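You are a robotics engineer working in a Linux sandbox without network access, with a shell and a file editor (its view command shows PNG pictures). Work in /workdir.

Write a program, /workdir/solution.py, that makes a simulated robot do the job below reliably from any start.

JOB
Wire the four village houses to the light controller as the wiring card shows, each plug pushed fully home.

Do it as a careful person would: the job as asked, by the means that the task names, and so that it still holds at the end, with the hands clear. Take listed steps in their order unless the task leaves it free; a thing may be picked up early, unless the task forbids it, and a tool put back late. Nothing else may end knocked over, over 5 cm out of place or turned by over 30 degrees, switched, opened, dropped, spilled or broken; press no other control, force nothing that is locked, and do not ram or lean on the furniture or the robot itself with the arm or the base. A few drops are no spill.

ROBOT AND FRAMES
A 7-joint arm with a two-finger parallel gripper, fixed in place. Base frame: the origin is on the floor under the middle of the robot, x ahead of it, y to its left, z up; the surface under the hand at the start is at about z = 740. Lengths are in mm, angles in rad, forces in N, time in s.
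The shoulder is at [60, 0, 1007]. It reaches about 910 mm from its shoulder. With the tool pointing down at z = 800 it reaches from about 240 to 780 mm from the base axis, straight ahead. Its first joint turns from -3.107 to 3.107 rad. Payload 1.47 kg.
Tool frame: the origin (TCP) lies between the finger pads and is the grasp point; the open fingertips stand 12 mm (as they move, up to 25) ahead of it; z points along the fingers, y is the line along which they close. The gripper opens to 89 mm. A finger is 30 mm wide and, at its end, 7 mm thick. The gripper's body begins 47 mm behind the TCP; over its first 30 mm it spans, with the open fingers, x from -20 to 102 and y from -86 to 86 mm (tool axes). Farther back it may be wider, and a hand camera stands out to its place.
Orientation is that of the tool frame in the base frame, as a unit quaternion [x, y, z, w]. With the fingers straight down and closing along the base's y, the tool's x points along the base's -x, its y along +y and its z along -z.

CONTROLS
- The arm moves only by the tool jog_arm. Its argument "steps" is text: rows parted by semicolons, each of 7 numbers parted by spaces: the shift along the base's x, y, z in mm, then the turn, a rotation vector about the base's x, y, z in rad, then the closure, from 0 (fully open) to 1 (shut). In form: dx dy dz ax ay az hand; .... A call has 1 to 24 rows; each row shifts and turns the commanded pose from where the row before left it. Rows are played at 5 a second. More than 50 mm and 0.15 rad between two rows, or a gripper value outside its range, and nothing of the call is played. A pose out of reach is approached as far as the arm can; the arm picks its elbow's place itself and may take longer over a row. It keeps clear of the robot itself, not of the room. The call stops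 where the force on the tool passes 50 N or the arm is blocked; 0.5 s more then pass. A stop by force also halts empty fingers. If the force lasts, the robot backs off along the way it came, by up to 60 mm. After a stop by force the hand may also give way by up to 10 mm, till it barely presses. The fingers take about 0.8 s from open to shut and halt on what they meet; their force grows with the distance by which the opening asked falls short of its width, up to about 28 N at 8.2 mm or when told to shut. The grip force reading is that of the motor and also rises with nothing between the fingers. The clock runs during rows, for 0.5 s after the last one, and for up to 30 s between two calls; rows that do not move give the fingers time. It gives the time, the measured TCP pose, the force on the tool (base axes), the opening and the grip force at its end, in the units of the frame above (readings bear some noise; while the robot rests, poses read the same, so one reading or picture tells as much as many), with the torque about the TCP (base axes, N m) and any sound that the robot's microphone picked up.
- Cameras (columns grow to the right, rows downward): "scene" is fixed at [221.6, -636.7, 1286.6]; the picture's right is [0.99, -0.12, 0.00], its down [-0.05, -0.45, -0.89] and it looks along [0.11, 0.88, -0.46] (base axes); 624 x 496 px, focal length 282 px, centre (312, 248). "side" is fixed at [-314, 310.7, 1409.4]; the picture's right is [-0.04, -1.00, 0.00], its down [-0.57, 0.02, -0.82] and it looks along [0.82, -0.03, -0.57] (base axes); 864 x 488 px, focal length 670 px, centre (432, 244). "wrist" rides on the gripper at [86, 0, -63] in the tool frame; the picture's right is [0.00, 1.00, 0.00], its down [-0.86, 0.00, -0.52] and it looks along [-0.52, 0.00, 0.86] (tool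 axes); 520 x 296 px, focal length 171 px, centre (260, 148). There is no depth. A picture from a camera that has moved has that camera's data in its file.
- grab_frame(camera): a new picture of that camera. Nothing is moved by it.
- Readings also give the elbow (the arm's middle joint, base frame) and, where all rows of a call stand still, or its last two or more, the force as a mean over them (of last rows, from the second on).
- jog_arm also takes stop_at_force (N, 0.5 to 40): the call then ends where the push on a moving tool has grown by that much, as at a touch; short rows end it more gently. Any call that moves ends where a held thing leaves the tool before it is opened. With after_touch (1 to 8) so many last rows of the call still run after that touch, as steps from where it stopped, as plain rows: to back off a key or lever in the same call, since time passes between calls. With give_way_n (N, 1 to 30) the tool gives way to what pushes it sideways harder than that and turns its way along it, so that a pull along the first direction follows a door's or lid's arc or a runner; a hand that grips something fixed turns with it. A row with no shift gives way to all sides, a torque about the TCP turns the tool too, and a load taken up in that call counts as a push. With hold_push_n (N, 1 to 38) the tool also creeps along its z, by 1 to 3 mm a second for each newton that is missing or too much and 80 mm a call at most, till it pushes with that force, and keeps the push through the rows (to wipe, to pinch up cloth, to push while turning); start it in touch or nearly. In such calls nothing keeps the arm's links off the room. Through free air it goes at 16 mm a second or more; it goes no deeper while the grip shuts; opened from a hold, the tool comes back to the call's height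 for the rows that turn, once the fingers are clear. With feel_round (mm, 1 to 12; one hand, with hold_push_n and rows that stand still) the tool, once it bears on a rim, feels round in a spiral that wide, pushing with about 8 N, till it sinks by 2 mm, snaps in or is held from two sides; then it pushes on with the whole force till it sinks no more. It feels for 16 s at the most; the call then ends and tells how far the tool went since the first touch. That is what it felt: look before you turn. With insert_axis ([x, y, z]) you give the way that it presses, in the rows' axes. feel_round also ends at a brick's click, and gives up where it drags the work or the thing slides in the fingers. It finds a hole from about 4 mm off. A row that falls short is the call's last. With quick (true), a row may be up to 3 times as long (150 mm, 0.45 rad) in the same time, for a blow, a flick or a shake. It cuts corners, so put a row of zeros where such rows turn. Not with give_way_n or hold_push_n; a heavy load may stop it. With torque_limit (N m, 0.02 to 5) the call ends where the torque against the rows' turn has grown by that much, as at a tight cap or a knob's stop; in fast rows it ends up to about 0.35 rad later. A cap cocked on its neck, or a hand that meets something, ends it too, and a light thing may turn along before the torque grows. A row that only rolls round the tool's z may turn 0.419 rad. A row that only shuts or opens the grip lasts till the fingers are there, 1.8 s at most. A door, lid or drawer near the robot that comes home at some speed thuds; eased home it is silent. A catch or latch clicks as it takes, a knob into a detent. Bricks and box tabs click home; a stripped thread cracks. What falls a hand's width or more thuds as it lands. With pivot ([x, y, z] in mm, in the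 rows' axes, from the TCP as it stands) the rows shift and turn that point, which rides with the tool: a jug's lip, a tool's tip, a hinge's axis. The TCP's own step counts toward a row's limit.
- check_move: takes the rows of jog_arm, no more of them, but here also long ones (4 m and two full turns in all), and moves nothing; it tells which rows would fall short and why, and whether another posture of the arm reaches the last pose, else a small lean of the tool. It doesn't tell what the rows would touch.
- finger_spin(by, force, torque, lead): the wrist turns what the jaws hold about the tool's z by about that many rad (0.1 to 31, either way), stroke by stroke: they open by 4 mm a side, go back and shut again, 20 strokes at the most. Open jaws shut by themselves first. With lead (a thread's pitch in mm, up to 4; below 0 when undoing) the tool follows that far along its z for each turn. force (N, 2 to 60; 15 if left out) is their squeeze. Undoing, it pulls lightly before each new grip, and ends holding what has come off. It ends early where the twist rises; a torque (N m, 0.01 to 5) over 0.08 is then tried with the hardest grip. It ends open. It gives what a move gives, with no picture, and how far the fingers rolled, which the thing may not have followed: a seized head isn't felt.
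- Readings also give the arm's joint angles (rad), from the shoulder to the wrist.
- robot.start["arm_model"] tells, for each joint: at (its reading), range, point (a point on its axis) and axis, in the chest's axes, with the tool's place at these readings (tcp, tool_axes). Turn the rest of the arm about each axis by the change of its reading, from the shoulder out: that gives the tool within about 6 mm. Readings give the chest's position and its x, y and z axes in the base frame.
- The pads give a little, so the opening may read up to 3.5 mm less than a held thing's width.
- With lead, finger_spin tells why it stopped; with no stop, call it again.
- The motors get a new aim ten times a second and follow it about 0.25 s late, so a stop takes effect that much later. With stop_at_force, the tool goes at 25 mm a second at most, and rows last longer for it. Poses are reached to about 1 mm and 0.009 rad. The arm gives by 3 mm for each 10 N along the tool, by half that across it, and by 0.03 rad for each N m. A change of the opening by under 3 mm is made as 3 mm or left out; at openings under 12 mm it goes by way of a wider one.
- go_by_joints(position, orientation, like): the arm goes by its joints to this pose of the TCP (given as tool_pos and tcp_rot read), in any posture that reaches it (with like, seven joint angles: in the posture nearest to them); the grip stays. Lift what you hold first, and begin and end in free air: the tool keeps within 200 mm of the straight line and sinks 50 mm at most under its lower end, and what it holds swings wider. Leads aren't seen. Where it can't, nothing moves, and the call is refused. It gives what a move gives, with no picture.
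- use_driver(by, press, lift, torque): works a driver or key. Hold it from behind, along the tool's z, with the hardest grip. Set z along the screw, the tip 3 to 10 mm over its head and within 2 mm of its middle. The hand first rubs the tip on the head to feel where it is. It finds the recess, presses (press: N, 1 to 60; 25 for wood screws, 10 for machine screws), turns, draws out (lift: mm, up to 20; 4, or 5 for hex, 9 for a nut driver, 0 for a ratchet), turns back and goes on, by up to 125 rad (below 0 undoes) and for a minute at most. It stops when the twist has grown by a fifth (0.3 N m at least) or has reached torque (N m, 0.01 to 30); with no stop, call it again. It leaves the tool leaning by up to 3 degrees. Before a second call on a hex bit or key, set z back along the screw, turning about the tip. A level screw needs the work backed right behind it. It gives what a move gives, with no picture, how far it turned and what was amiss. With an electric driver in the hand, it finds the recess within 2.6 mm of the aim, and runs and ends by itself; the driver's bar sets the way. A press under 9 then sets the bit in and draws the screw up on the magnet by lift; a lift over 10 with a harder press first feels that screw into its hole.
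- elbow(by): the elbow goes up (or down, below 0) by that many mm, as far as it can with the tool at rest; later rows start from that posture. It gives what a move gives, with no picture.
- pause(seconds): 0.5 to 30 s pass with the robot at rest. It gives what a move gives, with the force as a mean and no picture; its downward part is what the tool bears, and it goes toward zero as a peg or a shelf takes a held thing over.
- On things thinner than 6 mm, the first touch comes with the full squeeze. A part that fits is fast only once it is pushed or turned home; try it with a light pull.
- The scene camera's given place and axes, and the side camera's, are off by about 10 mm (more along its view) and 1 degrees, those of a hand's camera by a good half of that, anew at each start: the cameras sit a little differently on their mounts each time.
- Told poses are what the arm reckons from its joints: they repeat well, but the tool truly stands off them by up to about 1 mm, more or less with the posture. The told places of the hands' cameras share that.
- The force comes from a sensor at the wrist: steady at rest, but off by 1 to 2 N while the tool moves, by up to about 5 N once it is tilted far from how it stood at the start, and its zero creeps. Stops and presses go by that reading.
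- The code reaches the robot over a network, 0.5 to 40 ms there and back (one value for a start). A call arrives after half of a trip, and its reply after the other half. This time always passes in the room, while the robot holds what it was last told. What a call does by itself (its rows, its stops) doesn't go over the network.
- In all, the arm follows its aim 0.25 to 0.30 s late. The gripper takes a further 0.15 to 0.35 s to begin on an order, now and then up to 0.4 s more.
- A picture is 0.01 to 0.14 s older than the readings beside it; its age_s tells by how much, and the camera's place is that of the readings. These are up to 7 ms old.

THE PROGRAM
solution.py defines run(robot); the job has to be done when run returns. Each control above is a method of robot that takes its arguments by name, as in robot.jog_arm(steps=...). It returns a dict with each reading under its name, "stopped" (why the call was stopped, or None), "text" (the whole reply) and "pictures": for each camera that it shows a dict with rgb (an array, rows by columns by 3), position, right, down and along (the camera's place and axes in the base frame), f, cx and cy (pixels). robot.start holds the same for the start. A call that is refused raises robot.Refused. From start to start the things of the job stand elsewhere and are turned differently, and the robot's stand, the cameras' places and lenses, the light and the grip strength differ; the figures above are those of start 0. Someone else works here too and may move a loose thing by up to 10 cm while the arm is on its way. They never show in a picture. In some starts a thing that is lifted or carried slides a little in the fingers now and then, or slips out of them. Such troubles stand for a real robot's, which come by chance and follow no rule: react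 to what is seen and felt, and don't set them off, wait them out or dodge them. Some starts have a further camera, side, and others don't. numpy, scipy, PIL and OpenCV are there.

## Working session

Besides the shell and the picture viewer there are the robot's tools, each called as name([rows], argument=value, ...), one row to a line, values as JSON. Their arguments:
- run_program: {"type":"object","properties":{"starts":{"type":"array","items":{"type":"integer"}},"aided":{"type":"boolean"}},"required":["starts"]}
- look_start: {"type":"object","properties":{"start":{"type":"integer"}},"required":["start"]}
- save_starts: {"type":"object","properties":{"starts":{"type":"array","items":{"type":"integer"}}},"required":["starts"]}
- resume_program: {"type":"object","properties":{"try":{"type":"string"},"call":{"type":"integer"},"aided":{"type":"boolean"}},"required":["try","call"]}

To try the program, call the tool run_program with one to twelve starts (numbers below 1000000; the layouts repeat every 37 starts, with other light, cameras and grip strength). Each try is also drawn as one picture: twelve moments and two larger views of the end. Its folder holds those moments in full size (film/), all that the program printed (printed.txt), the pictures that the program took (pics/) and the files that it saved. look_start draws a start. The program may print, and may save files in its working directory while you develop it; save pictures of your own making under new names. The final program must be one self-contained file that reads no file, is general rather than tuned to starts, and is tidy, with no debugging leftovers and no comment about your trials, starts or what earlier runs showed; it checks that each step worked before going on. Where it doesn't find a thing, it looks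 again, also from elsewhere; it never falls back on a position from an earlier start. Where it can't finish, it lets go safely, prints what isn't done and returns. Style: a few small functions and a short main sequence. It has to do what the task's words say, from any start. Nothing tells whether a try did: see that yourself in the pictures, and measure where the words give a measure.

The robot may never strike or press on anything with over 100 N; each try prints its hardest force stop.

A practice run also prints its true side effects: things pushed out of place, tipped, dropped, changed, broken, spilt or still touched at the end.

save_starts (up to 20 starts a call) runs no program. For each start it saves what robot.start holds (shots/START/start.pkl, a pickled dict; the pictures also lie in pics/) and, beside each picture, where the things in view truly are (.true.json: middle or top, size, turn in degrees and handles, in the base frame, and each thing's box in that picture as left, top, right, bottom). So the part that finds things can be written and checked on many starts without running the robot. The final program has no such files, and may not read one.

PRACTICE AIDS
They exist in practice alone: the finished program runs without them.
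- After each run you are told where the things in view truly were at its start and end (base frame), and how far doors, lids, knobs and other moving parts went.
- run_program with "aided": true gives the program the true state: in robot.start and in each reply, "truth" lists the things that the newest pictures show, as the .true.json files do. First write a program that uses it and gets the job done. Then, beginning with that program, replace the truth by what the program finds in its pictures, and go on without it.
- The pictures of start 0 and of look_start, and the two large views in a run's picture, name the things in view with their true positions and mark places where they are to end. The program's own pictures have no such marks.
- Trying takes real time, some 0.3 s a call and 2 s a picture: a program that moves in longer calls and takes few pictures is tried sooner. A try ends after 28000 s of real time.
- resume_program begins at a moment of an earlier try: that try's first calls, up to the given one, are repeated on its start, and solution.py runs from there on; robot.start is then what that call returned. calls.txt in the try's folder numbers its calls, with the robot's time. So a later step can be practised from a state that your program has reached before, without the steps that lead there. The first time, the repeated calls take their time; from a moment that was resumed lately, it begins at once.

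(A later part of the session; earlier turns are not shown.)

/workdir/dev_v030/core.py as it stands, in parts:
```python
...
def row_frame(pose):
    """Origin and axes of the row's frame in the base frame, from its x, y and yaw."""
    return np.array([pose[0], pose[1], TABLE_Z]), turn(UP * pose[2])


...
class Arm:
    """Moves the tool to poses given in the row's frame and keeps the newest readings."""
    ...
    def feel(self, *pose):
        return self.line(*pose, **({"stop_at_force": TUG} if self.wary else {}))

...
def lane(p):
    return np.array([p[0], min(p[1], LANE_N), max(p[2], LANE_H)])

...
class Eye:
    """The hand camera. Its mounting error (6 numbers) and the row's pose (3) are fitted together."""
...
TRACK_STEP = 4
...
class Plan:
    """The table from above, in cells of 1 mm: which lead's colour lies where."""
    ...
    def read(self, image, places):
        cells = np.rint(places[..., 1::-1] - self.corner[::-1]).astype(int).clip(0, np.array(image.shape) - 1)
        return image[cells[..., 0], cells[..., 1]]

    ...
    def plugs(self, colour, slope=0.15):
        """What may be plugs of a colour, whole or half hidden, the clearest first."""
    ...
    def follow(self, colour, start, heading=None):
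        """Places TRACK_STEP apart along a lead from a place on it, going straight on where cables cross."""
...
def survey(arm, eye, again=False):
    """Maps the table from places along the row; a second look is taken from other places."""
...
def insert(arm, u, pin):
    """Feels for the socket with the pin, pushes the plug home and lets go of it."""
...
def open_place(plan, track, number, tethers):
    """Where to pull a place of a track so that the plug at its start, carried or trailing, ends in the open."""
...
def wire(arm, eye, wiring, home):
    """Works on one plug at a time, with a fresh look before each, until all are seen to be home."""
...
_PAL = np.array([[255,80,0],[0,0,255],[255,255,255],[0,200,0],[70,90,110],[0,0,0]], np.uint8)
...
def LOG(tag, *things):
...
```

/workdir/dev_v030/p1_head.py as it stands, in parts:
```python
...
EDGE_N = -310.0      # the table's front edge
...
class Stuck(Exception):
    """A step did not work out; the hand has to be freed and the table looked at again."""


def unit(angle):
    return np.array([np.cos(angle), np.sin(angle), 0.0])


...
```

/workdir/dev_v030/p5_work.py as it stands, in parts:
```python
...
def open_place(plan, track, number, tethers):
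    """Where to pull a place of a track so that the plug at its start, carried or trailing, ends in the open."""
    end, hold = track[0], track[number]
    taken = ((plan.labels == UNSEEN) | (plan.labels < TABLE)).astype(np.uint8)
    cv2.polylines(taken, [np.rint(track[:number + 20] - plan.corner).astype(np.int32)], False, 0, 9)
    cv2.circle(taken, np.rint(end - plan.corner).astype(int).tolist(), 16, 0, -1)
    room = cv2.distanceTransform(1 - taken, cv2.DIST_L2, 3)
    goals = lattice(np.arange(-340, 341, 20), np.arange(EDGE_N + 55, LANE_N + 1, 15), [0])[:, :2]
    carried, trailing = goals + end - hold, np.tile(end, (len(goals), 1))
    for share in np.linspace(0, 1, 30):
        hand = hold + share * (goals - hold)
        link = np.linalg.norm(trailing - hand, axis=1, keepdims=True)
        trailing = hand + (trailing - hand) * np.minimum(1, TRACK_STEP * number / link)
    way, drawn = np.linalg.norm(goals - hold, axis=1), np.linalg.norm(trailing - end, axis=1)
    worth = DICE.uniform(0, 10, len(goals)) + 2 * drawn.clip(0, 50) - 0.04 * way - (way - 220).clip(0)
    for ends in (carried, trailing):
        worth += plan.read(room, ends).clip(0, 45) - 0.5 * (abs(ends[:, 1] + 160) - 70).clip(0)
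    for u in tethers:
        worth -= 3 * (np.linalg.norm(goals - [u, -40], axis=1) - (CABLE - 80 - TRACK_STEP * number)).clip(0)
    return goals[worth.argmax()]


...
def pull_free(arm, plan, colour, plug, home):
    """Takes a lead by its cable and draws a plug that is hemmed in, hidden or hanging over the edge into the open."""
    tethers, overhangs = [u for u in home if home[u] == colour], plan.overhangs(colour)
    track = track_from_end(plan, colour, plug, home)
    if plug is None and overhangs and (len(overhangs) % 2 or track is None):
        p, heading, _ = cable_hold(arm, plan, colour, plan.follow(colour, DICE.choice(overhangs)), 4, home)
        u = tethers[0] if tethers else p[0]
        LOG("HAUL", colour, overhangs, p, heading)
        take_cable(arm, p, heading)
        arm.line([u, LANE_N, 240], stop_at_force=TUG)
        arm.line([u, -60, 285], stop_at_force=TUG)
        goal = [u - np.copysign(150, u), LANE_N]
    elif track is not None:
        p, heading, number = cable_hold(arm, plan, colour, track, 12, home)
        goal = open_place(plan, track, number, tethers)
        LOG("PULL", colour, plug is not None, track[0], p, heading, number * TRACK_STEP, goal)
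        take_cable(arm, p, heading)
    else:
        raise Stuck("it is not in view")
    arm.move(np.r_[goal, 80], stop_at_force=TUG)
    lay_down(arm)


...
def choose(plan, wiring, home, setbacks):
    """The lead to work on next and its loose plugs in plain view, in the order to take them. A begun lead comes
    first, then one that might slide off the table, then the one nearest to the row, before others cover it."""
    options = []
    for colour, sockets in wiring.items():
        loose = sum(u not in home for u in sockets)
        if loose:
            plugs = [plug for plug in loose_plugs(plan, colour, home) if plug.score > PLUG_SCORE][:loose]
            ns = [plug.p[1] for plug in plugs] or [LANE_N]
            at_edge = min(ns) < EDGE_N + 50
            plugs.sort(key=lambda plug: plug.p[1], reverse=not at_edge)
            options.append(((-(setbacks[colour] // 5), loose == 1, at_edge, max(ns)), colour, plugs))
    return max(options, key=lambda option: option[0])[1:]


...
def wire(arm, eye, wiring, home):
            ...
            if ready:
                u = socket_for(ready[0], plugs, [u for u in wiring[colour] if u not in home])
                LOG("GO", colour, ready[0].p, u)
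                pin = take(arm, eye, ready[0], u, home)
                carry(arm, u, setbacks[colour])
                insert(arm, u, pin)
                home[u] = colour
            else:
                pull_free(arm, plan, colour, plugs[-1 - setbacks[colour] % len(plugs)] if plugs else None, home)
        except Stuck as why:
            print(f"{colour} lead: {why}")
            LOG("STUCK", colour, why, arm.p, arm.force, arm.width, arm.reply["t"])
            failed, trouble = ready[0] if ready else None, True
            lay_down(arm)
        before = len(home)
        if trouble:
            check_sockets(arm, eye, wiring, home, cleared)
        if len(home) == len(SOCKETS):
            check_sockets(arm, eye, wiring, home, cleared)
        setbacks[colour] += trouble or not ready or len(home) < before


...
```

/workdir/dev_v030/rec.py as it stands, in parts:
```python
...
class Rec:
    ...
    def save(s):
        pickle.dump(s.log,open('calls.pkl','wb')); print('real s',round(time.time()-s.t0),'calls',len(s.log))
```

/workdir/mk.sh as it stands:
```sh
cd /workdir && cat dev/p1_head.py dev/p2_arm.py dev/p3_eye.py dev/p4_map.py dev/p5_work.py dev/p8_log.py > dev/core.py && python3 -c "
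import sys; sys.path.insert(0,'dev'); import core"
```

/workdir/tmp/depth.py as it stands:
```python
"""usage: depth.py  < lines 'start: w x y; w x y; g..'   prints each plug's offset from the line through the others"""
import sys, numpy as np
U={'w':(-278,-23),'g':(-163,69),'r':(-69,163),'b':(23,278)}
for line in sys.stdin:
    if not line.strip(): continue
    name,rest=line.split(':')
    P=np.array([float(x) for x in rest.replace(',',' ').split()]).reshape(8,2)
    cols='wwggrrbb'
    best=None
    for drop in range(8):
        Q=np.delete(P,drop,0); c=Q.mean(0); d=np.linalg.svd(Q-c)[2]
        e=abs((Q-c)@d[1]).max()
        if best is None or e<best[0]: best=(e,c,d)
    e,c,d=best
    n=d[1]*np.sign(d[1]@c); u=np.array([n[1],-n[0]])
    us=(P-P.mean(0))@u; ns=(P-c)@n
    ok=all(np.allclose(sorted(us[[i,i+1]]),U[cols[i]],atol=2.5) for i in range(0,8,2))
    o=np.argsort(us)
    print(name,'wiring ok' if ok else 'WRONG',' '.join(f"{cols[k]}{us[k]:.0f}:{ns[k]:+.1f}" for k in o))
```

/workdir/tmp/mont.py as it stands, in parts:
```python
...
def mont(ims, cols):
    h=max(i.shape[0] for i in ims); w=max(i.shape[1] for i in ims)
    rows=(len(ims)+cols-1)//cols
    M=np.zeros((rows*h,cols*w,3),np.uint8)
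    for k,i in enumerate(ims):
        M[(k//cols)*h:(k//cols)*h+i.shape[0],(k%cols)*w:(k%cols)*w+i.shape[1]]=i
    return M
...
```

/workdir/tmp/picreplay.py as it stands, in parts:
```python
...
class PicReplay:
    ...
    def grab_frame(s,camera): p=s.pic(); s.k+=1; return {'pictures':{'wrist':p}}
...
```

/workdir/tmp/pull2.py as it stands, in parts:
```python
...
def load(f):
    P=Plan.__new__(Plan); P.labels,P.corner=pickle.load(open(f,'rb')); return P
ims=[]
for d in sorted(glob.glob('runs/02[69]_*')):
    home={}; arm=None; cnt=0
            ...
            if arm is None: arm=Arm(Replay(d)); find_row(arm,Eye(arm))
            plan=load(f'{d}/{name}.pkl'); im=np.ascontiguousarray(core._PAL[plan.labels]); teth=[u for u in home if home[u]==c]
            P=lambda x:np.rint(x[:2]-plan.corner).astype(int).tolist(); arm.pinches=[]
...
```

```bash
cd /workdir; cat > tmp/edge0.py <<'E'
import glob,pickle,sys,numpy as np
sys.path.insert(0,'dev'); import core; from core import *
out=[]
for d in sorted(glob.glob('runs/0[12]*_start*')):
    try: lines=open(d+'/log.txt').read().splitlines()
    except: continue
    pl=[l for l in lines if l.startswith('plan ')]
    if not pl: continue
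    import re
    def ns(l): return [(m[0],float(m[2])) for m in re.findall(r'([brwg])\((-?\d+),(-?\d+),-?\d+\|([\d.]+)\)',l) if float(m[3])>0.72]
    first=ns(pl[0]); allv=[x for l in pl for x in ns(l)]
    if first: out.append((d[5:],min(first,key=lambda x:x[1]),min(allv,key=lambda x:x[1])))
for o in out[-62:]: print(*o)
E
python3 tmp/edge0.py
```

```text
017_start99 ('w', -289.0) ('w', -289.0)
018_start394 ('w', -243.0) ('w', -244.0)
018_start417 ('g', -254.0) ('g', -257.0)
018_start458 ('g', -242.0) ('g', -247.0)
018_start498 ('g', -271.0) ('g', -271.0)
018_start536 ('w', -229.0) ('w', -229.0)
018_start574 ('w', -241.0) ('w', -243.0)
018_start614 ('w', -248.0) ('w', -259.0)
018_start656 ('w', -229.0) ('w', -274.0)
018_start694 ('g', -253.0) ('g', -263.0)
018_start732 ('w', -281.0) ('w', -281.0)
018_start770 ('w', -276.0) ('w', -276.0)
018_start87 ('g', -252.0) ('g', -252.0)
019_start105 ('g', -251.0) ('g', -252.0)
019_start106 ('g', -259.0) ('g', -262.0)
019_start107 ('g', -272.0) ('g', -273.0)
019_start109 ('w', -227.0) ('b', -245.0)
019_start110 ('w', -219.0) ('g', -254.0)
019_start394 ('w', -243.0) ('w', -244.0)
019_start417 ('g', -255.0) ('g', -255.0)
019_start574 ('w', -241.0) ('g', -290.0)
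019_start732 ('w', -280.0) ('w', -280.0)
019_start75 ('w', -239.0) ('g', -243.0)
019_start85 ('g', -277.0) ('g', -277.0)
020_start106 ('g', -257.0) ('g', -269.0)
020_start111 ('g', -246.0) ('g', -250.0)
020_start113 ('w', -248.0) ('w', -258.0)
020_start116 ('g', -269.0) ('g', -269.0)
020_start118 ('w', -267.0) ('w', -267.0)
020_start123 ('w', -281.0) ('w', -281.0)
020_start127 ('g', -266.0) ('g', -266.0)
020_start131 ('g', -262.0) ('g', -262.0)
020_start132 ('w', -267.0) ('g', -277.0)
020_start134 ('g', -283.0) ('g', -283.0)
020_start136 ('w', -289.0) ('w', -289.0)
022_start108 ('g', -255.0) ('g', -255.0)
022_start147 ('w', -222.0) ('g', -259.0)
026_start140 ('w', -281.0) ('w', -281.0)
026_start148 ('g', -247.0) ('g', -248.0)
026_start149 ('w', -239.0) ('w', -241.0)
026_start159 ('g', -275.0) ('g', -275.0)
026_start161 ('g', -253.0) ('g', -253.0)
026_start177 ('w', -281.0) ('w', -281.0)
026_start179 ('g', -251.0) ('g', -252.0)
026_start180 ('g', -260.0) ('g', -268.0)
026_start181 ('g', -273.0) ('g', -273.0)
026_start182 ('g', -255.0) ('g', -259.0)
026_start183 ('w', -224.0) ('g', -235.0)
026_start184 ('w', -222.0) ('g', -232.0)
028_start161 ('w', -121.0) ('w', -242.0)
029_start187 ('w', -250.0) ('w', -250.0)
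029_start188 ('w', -268.0) ('w', -268.0)
029_start189 ('g', -234.0) ('g', -247.0)
029_start190 ('g', -269.0) ('g', -269.0)
029_start191 ('w', -257.0) ('w', -258.0)
029_start192 ('w', -268.0) ('w', -268.0)
029_start193 ('g', -245.0) ('g', -258.0)
029_start194 ('g', -266.0) ('g', -266.0)
029_start197 ('w', -281.0) ('w', -281.0)
029_start200 ('g', -252.0) ('g', -254.0)
029_start201 ('g', -266.0) ('g', -266.0)
029_start205 ('g', -261.0) ('r', -265.0)
```

```bash
cd /workdir; python3 - <<'E'
import sys; sys.path.insert(0,'tmp'); from sub import sub
sub('dev/p1_head.py',[('''the table looked at again."""
''','''the table looked at again."""


class Lost(Stuck):
    """A lead shows nowhere on the table."""
''')])
sub('dev/p5_work.py',[
('''    """Where to pull a place of a track so that the plug at its start, carried or trailing, ends in the open."""
''','''    """Where to pull a place of a track so that the plug at its start, carried or trailing, ends in the open.
    A cable that is moved toward its plug may shove it, which must not bring it to the table's edge."""
'''),
('''    carried, trailing = goals + end - hold, np.tile(end, (len(goals), 1))
''','''    carried, trailing, shove = goals + end - hold, np.tile(end, (len(goals), 1)), 0
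'''),
('''        trailing = hand + (trailing - hand) * np.minimum(1, TRACK_STEP * number / link)
''','''        trailing = hand + (trailing - hand) * np.minimum(1, TRACK_STEP * number / link)
        shove = np.maximum(shove, np.linalg.norm(hold - end) - link[:, 0])
'''),
('''    for ends in (carried, trailing):
''','''    worth -= 4 * (shove / 2 - (end[1] - EDGE_N - 20)).clip(0)
    for ends in (carried, trailing):
'''),
('''raise Stuck("it is not in view")''','''raise Lost("it is not in view")'''),
(('''    """The lead to work on next and its loose''','''    options = []'''),
'''    """The lead to work on next and its loose plugs in plain view, in the order to take them. One that is about to
    slide off the table comes first, then a begun one, one near the edge, and the one nearest to the row."""
'''),
(('''            at_edge = min(ns)''','''    return max(options'''),
'''            margin = min(ns) - EDGE_N
            plugs.sort(key=lambda plug: plug.p[1], reverse=bool(margin > 50))
            options.append(((-(setbacks[colour] // 5), margin < 35, loose == 1, margin < 50, max(ns)), colour, plugs))
'''),
('''                pull_free(arm, plan, colour, plugs[-1 - setbacks[colour] % len(plugs)] if plugs else None, home)
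''','''                plugs.sort(key=lambda plug: plug.p[1])
                pull_free(arm, plan, colour, plugs[setbacks[colour] % len(plugs)] if plugs else None, home)
'''),
('''            failed, trouble = ready[0] if ready else None, True
''','''            failed, trouble = ready[0] if ready else None, True
            setbacks[colour] += 4 * isinstance(why, Lost)
'''),
])
E
sh mk.sh; python3 tmp/e3.py
```

```text
[ -2.    1.3 -12.4   4.9  -4.2  -2.7 579.9 396.5 -45.1]
green [(array([ 252.5, -289.9,    6.4]), np.float64(3.4666666666666672), np.float64(0.7940304174560201)), (array([ 246.2, -274.8,    6.4]), np.float64(3.329166666666666), np.float64(0.8449994216300215))] [array([ 250.7, -294.2])]
[ 311.5 -268.1   27. ] 3.4666666666666637 60 [ 340. -150.]
[ 311.5 -268.1   27. ] 3.4666666666666637 60 [ 340. -150.]
[ 316.8 -264.4   27. ] 3.6291666666666678 72 [ 340. -150.]
[ 331.3 -257.8   27. ] 3.5042084115952656 88 [ 340. -135.]
green [(array([ 251.4, -290.5,    6.4]), np.float64(3.5020833333333337), np.float64(0.8123118347333762)), (array([ 245.1, -275.7,    6.4]), np.float64(3.3479166666666678), np.float64(0.8209521502060163))] [array([ 248.7, -294.4])]
[ 410.2 -196.2   27. ] 3.8270312109498 184 [ 340. -135.]
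[ 407.1 -198.7   27. ] 3.802083333333336 180 [ 340. -135.]
[ 404.1 -200.4   27. ] 3.822864544283132 176 [ 340. -165.]
[ 417.1 -188.    27. ] 0.8063240130768716 200 [ 340. -135.]
```

View /workdir/tmp/a.png

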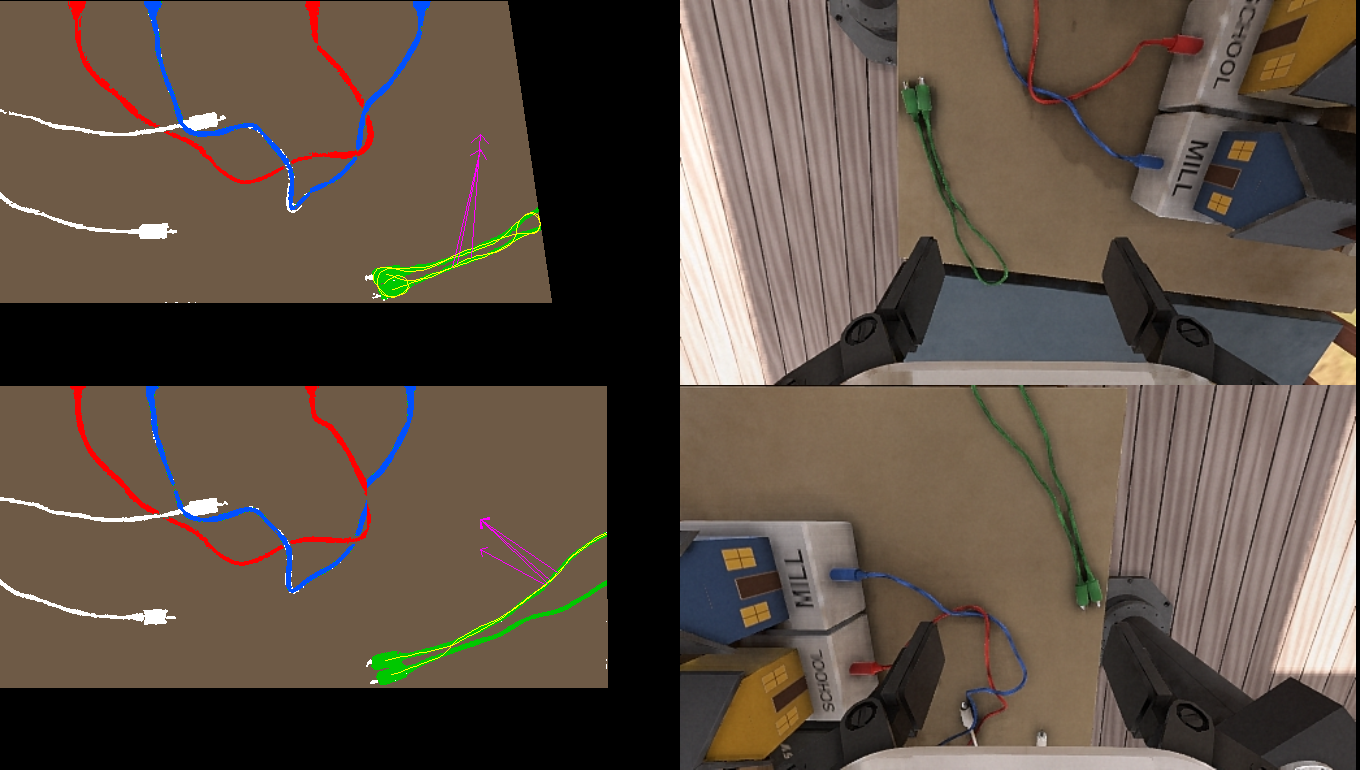

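```bash
cd /workdir; cat > dev/x7.py <<'E'
import numpy as np, core
from core import *
def probe(robot):
    t=robot.start['t']
    robot.start=dict(robot.start,pictures=robot.grab_frame(camera='wrist')['pictures'])
    arm=Arm(robot); eye=Eye(arm); import pickle; eye.fit=pickle.load(open('/workdir/tmp/fit211.pkl','rb')); arm.origin,arm.axes=row_frame(eye.fit[6:])
    wiring={'white':[-278.,-23.],'green':[-163.,69.],'red':[-69.,163.],'blue':[23.,278.]}
    home={-69.:'red',163.:'red',278.:'blue'}
    if t>420: home[23.]='blue'
    wire(arm,eye,wiring,home)
    arm.feel(np.r_[lane(arm.target)[:2], 250]); LOG('plan',survey(arm,eye),[]); LOG('home',home)
E
cat > solution.py <<'E'
import sys; sys.path.insert(0,'/workdir/dev')
from rec import Rec
import x7
def run(robot):
    r=Rec(robot)
    try: x7.probe(r)
    finally: r.save()
E
cat dev/rec.py; sed -n 172,196p runs/030_start211/calls.txt | tr '\n' ';'
```

```text
"""Development wrapper: records calls and the truth, and hides the truth from the program."""
import pickle, time, traceback
class Rec:
    def __init__(s,robot):
        s._r=robot; s.Refused=robot.Refused; s.log=[]; s.truths=[]; s.truth=robot.start.get('truth')
        s.start={k:v for k,v in robot.start.items() if k!='truth'}; s.t0=time.time()
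    def __getattr__(s,name):
        f=getattr(s._r,name)
        def call(**kw):
            t0=time.time()
            try: r=f(**kw)
            except s.Refused as e:
                s.log.append((name,kw,str(e))); raise
            r['real']=time.time()-t0
            if 'truth' in r:
                s.truth=r['truth']
                if name=='grab_frame': s.truths.append(r['truth'])
            s.log.append((name,kw,{k:v for k,v in r.items() if k!='pictures'}))
            return {k:v for k,v in r.items() if k!='truth'}
        return call
    def save(s):
        pickle.dump(s.log,open('calls.pkl','wb')); print('real s',round(time.time()-s.t0),'calls',len(s.log))
172 280.4 s jog_arm;173 281.5 s jog_arm;174 282.5 s jog_arm;175 283.2 s jog_arm;176 284.0 s jog_arm;177 284.7 s jog_arm;178 286.9 s jog_arm;179 288.4 s jog_arm;180 291.1 s jog_arm;181 295.9 s jog_arm;182 299.0 s jog_arm;183 300.5 s jog_arm;184 306.6 s jog_arm;185 311.8 s jog_arm;186 311.8 s grab_frame;187 320.2 s jog_arm;188 320.2 s grab_frame;189 328.8 s jog_arm;190 328.8 s grab_frame;191 329.6 s elbow;192 338.1 s jog_arm;193 338.1 s grab_frame;194 339.0 s elbow;195 347.0 s jog_arm;196 348.6 s jog_arm;
```

resume_program(try="030_start211", call=245)

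```text
start 211: the program ran to its end; ended at 1597 s after 539 calls; force stops 0; side effects: none; picture: runs/031_start211/film.png
truly, at the start (base frame, mm): white lead middle [341.0, 352.0, 743.0]; white plug middle [425.0, 223.0, 746.0], turned 43.0 degrees; white plug middle [457.0, 254.0, 746.0], turned 44.0 degrees; green lead middle [702.0, 63.0, 744.0]; green plug middle [547.0, 77.0, 747.0], turned 83.0 degrees; green plug middle [562.0, 120.0, 747.0], turned 77.0 degrees; red lead middle [369.0, 423.0, 743.0]; red plug middle [504.0, 355.0, 746.0], turned 60.0 degrees; red plug middle [517.0, 386.0, 746.0], turned 73.0 degrees; blue lead middle [608.0, 115.0, 742.0]; blue plug middle [532.0, 247.0, 746.0], turned 22.0 degrees; blue plug middle [573.0, 264.0, 746.0], turned 22.0 degrees
truly, at the end (base frame, mm): white lead middle [416.0, 483.0, 759.0]; white plug middle [554.0, 403.0, 780.0], turned 135.0 degrees; white plug middle [374.0, 583.0, 780.0], turned 135.0 degrees; green lead middle [507.0, 337.0, 776.0]; green plug middle [455.0, 502.0, 780.0], turned -45.0 degrees; green plug middle [619.0, 338.0, 780.0], turned 134.0 degrees; red lead middle [533.0, 249.0, 759.0]; red plug middle [686.0, 271.0, 780.0], turned 135.0 degrees; red plug middle [522.0, 435.0, 780.0], turned 135.0 degrees; blue lead middle [589.0, 227.0, 760.0]; blue plug middle [587.0, 370.0, 780.0], turned 135.0 degrees; blue plug middle [767.0, 190.0, 780.0], turned -45.0 degrees; scrap tray middle [28.0, 820.0, 760.0], turned -45.0 degrees
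real s 1398 calls 539
```

```bash
cd /workdir; cat runs/031_start211/printed.txt; grep -E "^(plan|GO|PULL|STUCK|outcome|home)" runs/031_start211/log.txt | cut -c1-200; echo "211: 554 403 374 583 455 502 619 338 686 271 522 435 587 370 767 190" | python3 tmp/depth.py
```

```text
real s 1398 calls 539
plan 001_plan w(14,-233,-0|0.91) w(63,-123,11|0.83) g(247,-276,-170|0.86) g(254,-291,-161|0.80) 464.30
PULL green True [ 253.9 -290.8] [ 322.4 -261.6   27. ] 3.26 76 [ 340. -150.]
plan 002_plan w(13,-233,1|0.89) w(62,-124,11|0.81) g(259,-155,-175|0.93) g(266,-174,-163|0.90) 531.00
GO white [  13.1 -233.     6.4] -23.00
outcome in 0 0
plan 004_plan w(64,-123,11|0.82) g(261,-154,-175|0.92) g(268,-173,-163|0.92) 584.20
PULL white True [  64.1 -123.2] [ -18.7 -140.7   27. ] -3.05 88 [ -80. -225.]
plan 005_plan w(15,-224,-20|0.85) g(259,-155,-175|0.93) g(266,-174,-162|0.92) 660.80
GO white [  15.4 -224.5    6.4] -278.00
outcome in 0 0
plan 007_plan g(262,-154,-176|0.92) g(269,-173,-163|0.91) 722.20
PULL green True [ 261.9 -154.2] [ 348.2 -149.6   27. ] 3.37 92 [ 140. -240.]
plan 008_plan g(51,-244,-178|0.89) g(57,-262,-165|0.89) 793.20
PULL green True [  57.  -262.4] [ 244.5 -235.8   27. ] 3.22 188 [ 260. -135.]
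plan 009_plan g(89,-224,-154|0.76) g(68,-218,-177|0.69) 853.00
PULL green True [  67.8 -218.1] [ 261.1 -182.    27. ] 3.06 196 [ 340. -210.]
plan 010_plan g(138,-226,-175|0.79) g(142,-211,178|0.84) 916.30
PULL green True [ 137.6 -226. ] [ 311.5 -212.    27. ] 3.24 172 [ 340. -135.]
plan 011_plan g(181,-193,-155|0.84) g(176,-211,-152|0.81) 982.40
PULL green True [ 181.  -193.4] [ 375.4 -132.2   27. ] 0.41 208 [ 200. -150.]
plan 012_plan g(39,-268,-154|0.89) g(52,-281,-148|0.86) 1056.40
PULL green True [  51.9 -281.2] [ 223.8 -130.1   27. ] 3.73 228 [ 320. -135.]
plan 013_plan g(105,-236,-152|0.77) g(114,-247,-148|0.81) 1121.00
PULL green True [ 104.6 -236.1] [ 305.5 -144.    27. ] 3.77 220 [ 340. -135.]
plan 014_plan g(138,-224,-155|0.83) g(148,-237,-151|0.82) 1182.60
PULL green True [ 148.2 -237.1] [ 382.1 -107.1   27. ] 0.63 272 [ 320. -135.]
plan 015_plan g(89,-272,-148|0.91) g(75,-244,-159|0.90) 1250.50
GO green [  88.8 -271.5    6.4] -163.00
outcome in 0 0
plan 017_plan g(30,-277,-153|0.90) 1307.70
GO green [  29.7 -277.2    6.4] 69.00
outcome in 0 0
plan 020_plan []
home {-278.0: 'white', -163.0: 'green', -69.0: 'red', -23.0: 'white', 23.0: 'blue', 69.0: 'green', 163.0: 'red', 278.0: 'blue'}
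211 wiring ok w-278:+0.0 g-163:+0.0 r-69:+0.0 w-23:+0.0 b23:+0.0 g69:-0.0 r163:-0.0 b278:-0.0
```

View /workdir/runs/031_start211/film.png

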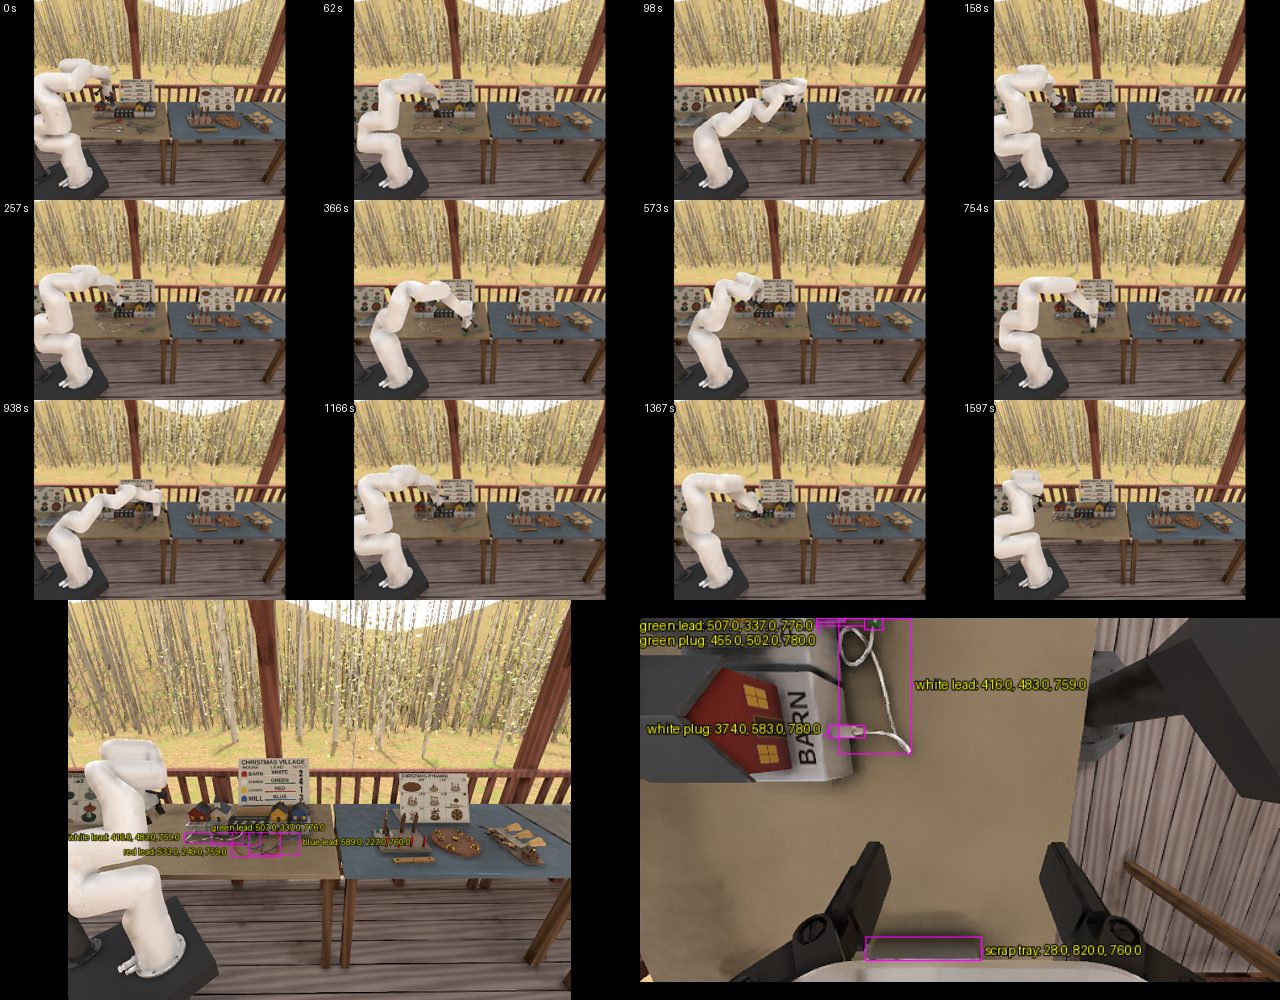

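```bash
cd /workdir; python3 - <<'E'
import sys,glob,cv2,re,numpy as np; sys.path.insert(0,'tmp'); from mont import mont
d='runs/031_start211'; ims=[]; name=None; L=open(d+'/log.txt').read().splitlines()
for i,l in enumerate(L):
    if l.startswith('plan ') and int(l.split()[1][:3]) in range(7,18):
        name=l.split()[1]; im=cv2.imread(f'{d}/{name}.png'); nx=L[i+1]
        if nx.startswith('PULL'):
            v=[float(x) for x in re.findall(r'-?\d+\.?\d*',nx)]; P=lambda u,n:(int(u+540),int(-n))
            cv2.arrowedLine(im,P(v[2],v[3]),P(v[7],v[8]),(255,0,255),2)
        im=cv2.copyMakeBorder(im[:,500:],0,3,0,3,cv2.BORDER_CONSTANT); cv2.putText(im,name[:3],(3,290),0,.6,(255,0,255),1); ims.append(cv2.resize(im,None,fx=.85,fy=.85,interpolation=cv2.INTER_AREA))
cv2.imwrite('tmp/a.png',mont(ims,3))
E
```

```text
(no output)
```

View /workdir/tmp/a.png

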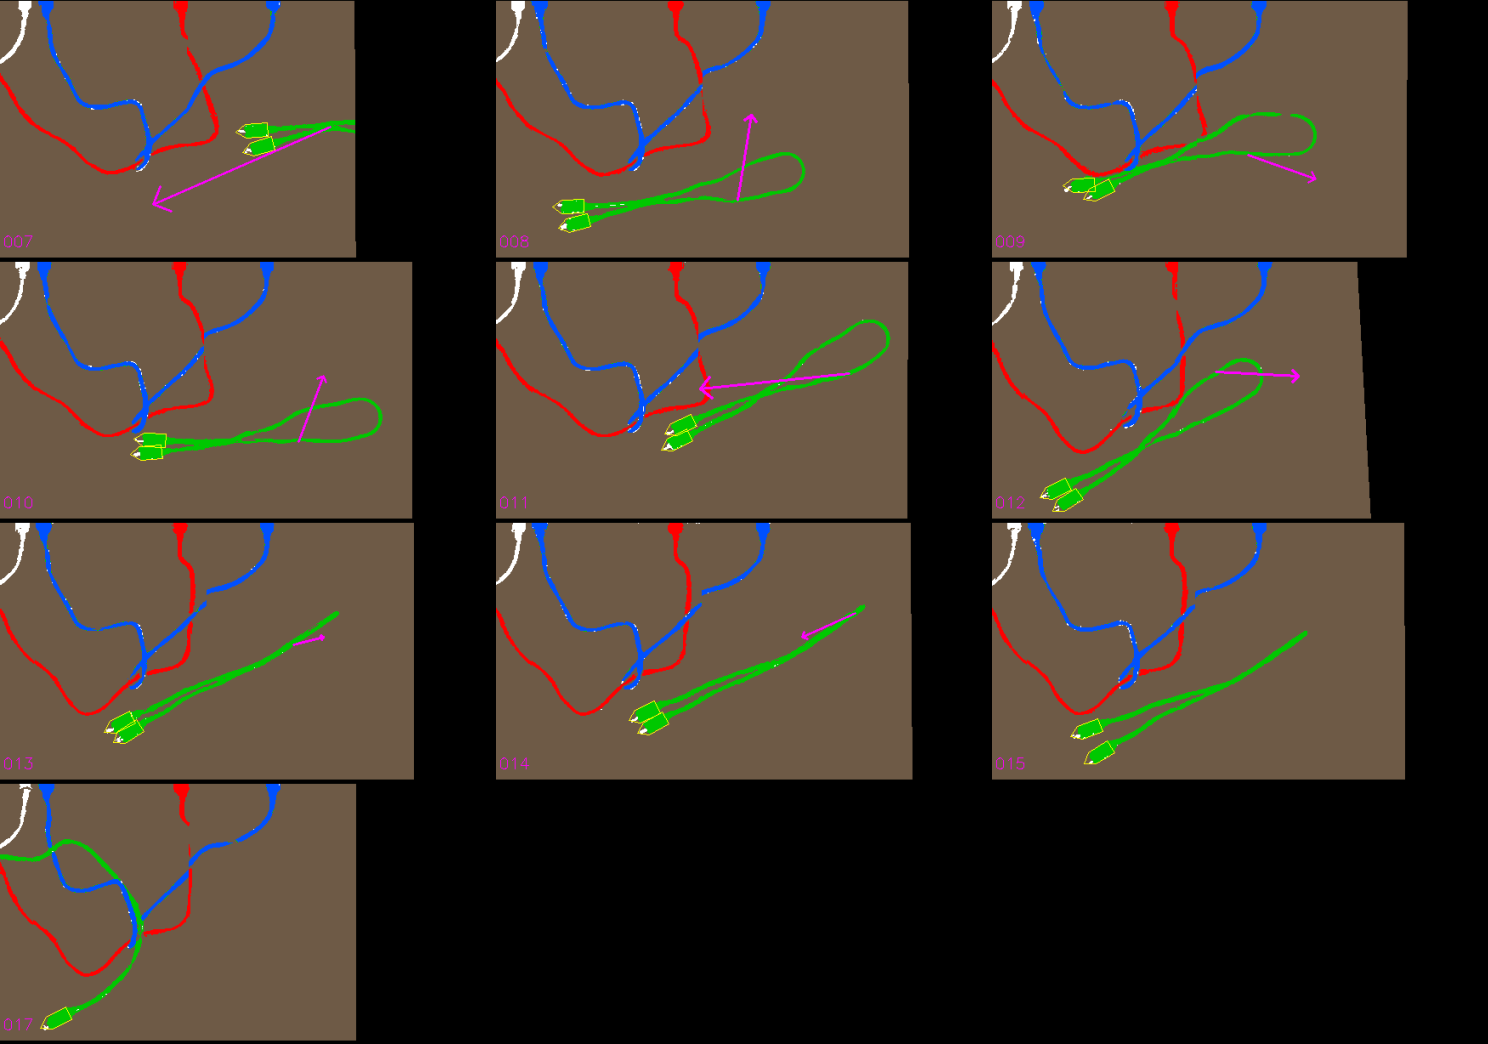

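```bash
cd /workdir; python3 - <<'E'
import sys; sys.path.insert(0,'tmp'); from sub import sub
sub('dev/p5_work.py',[('(end[1] - EDGE_N - 20)','(end[1] - EDGE_N - 45)')])
E
sh mk.sh; python3 tmp/e3.py; python3 tmp/assemble.py solution.py; cp solution.py tmp/solution_v032.py; diff tmp/solution_v030.py solution.py; python3 -m pyflakes solution.py 2>/dev/null; awk 'length>120' solution.py; grep -c LOG solution.py
```

```text
[ -2.    1.3 -12.4   4.9  -4.2  -2.7 579.9 396.5 -45.1]
green [(array([ 252.5, -289.9,    6.4]), np.float64(3.4666666666666672), np.float64(0.7940304174560201)), (array([ 246.2, -274.8,    6.4]), np.float64(3.329166666666666), np.float64(0.8449994216300215))] [array([ 250.7, -294.2])]
[ 311.5 -268.1   27. ] 3.4666666666666637 60 [ 340. -150.]
[ 311.5 -268.1   27. ] 3.4666666666666637 60 [ 340. -150.]
[ 316.8 -264.4   27. ] 3.6291666666666678 72 [ 340. -150.]
[ 331.3 -257.8   27. ] 3.5042084115952656 88 [ 340. -135.]
green [(array([ 251.4, -290.5,    6.4]), np.float64(3.5020833333333337), np.float64(0.8123118347333762)), (array([ 245.1, -275.7,    6.4]), np.float64(3.3479166666666678), np.float64(0.8209521502060163))] [array([ 248.7, -294.4])]
[ 410.2 -196.2   27. ] 3.8270312109498 184 [ 340. -135.]
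[ 407.1 -198.7   27. ] 3.802083333333336 180 [ 340. -135.]
[ 404.1 -200.4   27. ] 3.822864544283132 176 [ 340. -135.]
[ 417.1 -188.    27. ] 0.8063240130768716 200 [ 340. -135.]
1052 lines; longest 120
61a62,65
> class Lost(Stuck):
>     """A lead shows nowhere on the table."""
> 
> 
870c874,875
<     """Where to pull a place of a track so that the plug at its start, carried or trailing, ends in the open."""
---
>     """Where to pull a place of a track so that the plug at its start, carried or trailing, ends in the open.
>     A cable that is moved toward its plug may shove it, which must not bring it to the table's edge."""
877c882
<     carried, trailing = goals + end - hold, np.tile(end, (len(goals), 1))
---
>     carried, trailing, shove = goals + end - hold, np.tile(end, (len(goals), 1)), 0
881a887
>         shove = np.maximum(shove, np.linalg.norm(hold - end) - link[:, 0])
883a890
>     worth -= 4 * (shove / 2 - (end[1] - EDGE_N - 45)).clip(0)
915c922
<         raise Stuck("it is not in view")
---
>         raise Lost("it is not in view")
979,980c986,987
<     """The lead to work on next and its loose plugs in plain view, in the order to take them. A begun lead comes
<     first, then one that might slide off the table, then the one nearest to the row, before others cover it."""
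---
>     """The lead to work on next and its loose plugs in plain view, in the order to take them. One that is about to
>     slide off the table comes first, then a begun one, one near the edge, and the one nearest to the row."""
987,989c994,996
<             at_edge = min(ns) < EDGE_N + 50
<             plugs.sort(key=lambda plug: plug.p[1], reverse=not at_edge)
<             options.append(((-(setbacks[colour] // 5), loose == 1, at_edge, max(ns)), colour, plugs))
---
>             margin = min(ns) - EDGE_N
>             plugs.sort(key=lambda plug: plug.p[1], reverse=bool(margin > 50))
>             options.append(((-(setbacks[colour] // 5), margin < 35, loose == 1, margin < 50, max(ns)), colour, plugs))
1018c1025,1026
<                 pull_free(arm, plan, colour, plugs[-1 - setbacks[colour] % len(plugs)] if plugs else None, home)
---
>                 plugs.sort(key=lambda plug: plug.p[1])
>                 pull_free(arm, plan, colour, plugs[setbacks[colour] % len(plugs)] if plugs else None, home)
1021a1030
>             setbacks[colour] += 4 * isinstance(why, Lost)
0
```

```bash
cd /workdir; cat > tmp/pull3.py <<'E'
import sys,glob,pickle,re,importlib.util; sys.path.insert(0,'/workdir/dev'); sys.path.insert(0,'/workdir/tmp')
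import core; from core import *; from mont import mont
spec=importlib.util.spec_from_file_location('old','tmp/solution_v030.py'); old=importlib.util.module_from_spec(spec); spec.loader.exec_module(old)
def load(f):
    P=Plan.__new__(Plan); P.labels,P.corner=pickle.load(open(f,'rb')); return P
ims=[]; total=0
for d in sorted(glob.glob('runs/02[69]_*'))+['runs/031_start211']:
    home={}
    for line in open(d+'/log.txt'):
        w=line.split()
        if w[0]=='GO': go=(w[1],float(w[-1]))
        if line.startswith('outcome in'): home[go[1]]=go[0]
        if w[0]=='plan': name=w[1]
        if w[0]=='PULL' and w[2]=='True':
            v=[float(x) for x in re.findall(r'-?\d+\.?\d*',line)]
            if len(v)<9: continue
            c=w[1]; plan=load(f'{d}/{name}.pkl'); teth=[u for u in home if home[u]==c]
            pl=min(plan.plugs(c),key=lambda p:np.linalg.norm(p.p[:2]-v[:2])); track=plan.follow(c,pl.p,pl.heading+np.pi); n=int(v[6])//4
            if n>=len(track): continue
            total+=1; core.DICE=np.random.default_rng(1); old.DICE=np.random.default_rng(1)
            a,b=old.open_place(plan,track,n,teth),open_place(plan,track,n,teth)
            if np.linalg.norm(a-b)>1:
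                im=np.ascontiguousarray(core._PAL[plan.labels]); P=lambda x:np.rint(x[:2]-plan.corner).astype(int).tolist()
                cv2.circle(im,P(track[0]),5,(0,0,0),-1); cv2.arrowedLine(im,P(track[n]),P(a),(0,255,255),2); cv2.arrowedLine(im,P(track[n]),P(b),(255,0,255),2)
                im=cv2.resize(cv2.copyMakeBorder(im[::-1,170:930],0,3,0,3,cv2.BORDER_CONSTANT),None,fx=.62,fy=.62,interpolation=cv2.INTER_AREA)
                cv2.putText(im,d[14:]+':'+name[:3]+c,(3,180),0,.5,(255,0,255),1); ims.append(im)
print(total,len(ims)); cv2.imwrite('/workdir/tmp/a.png',mont(ims[:15],3))
E
python3 tmp/pull3.py
```

```text
139 4
```

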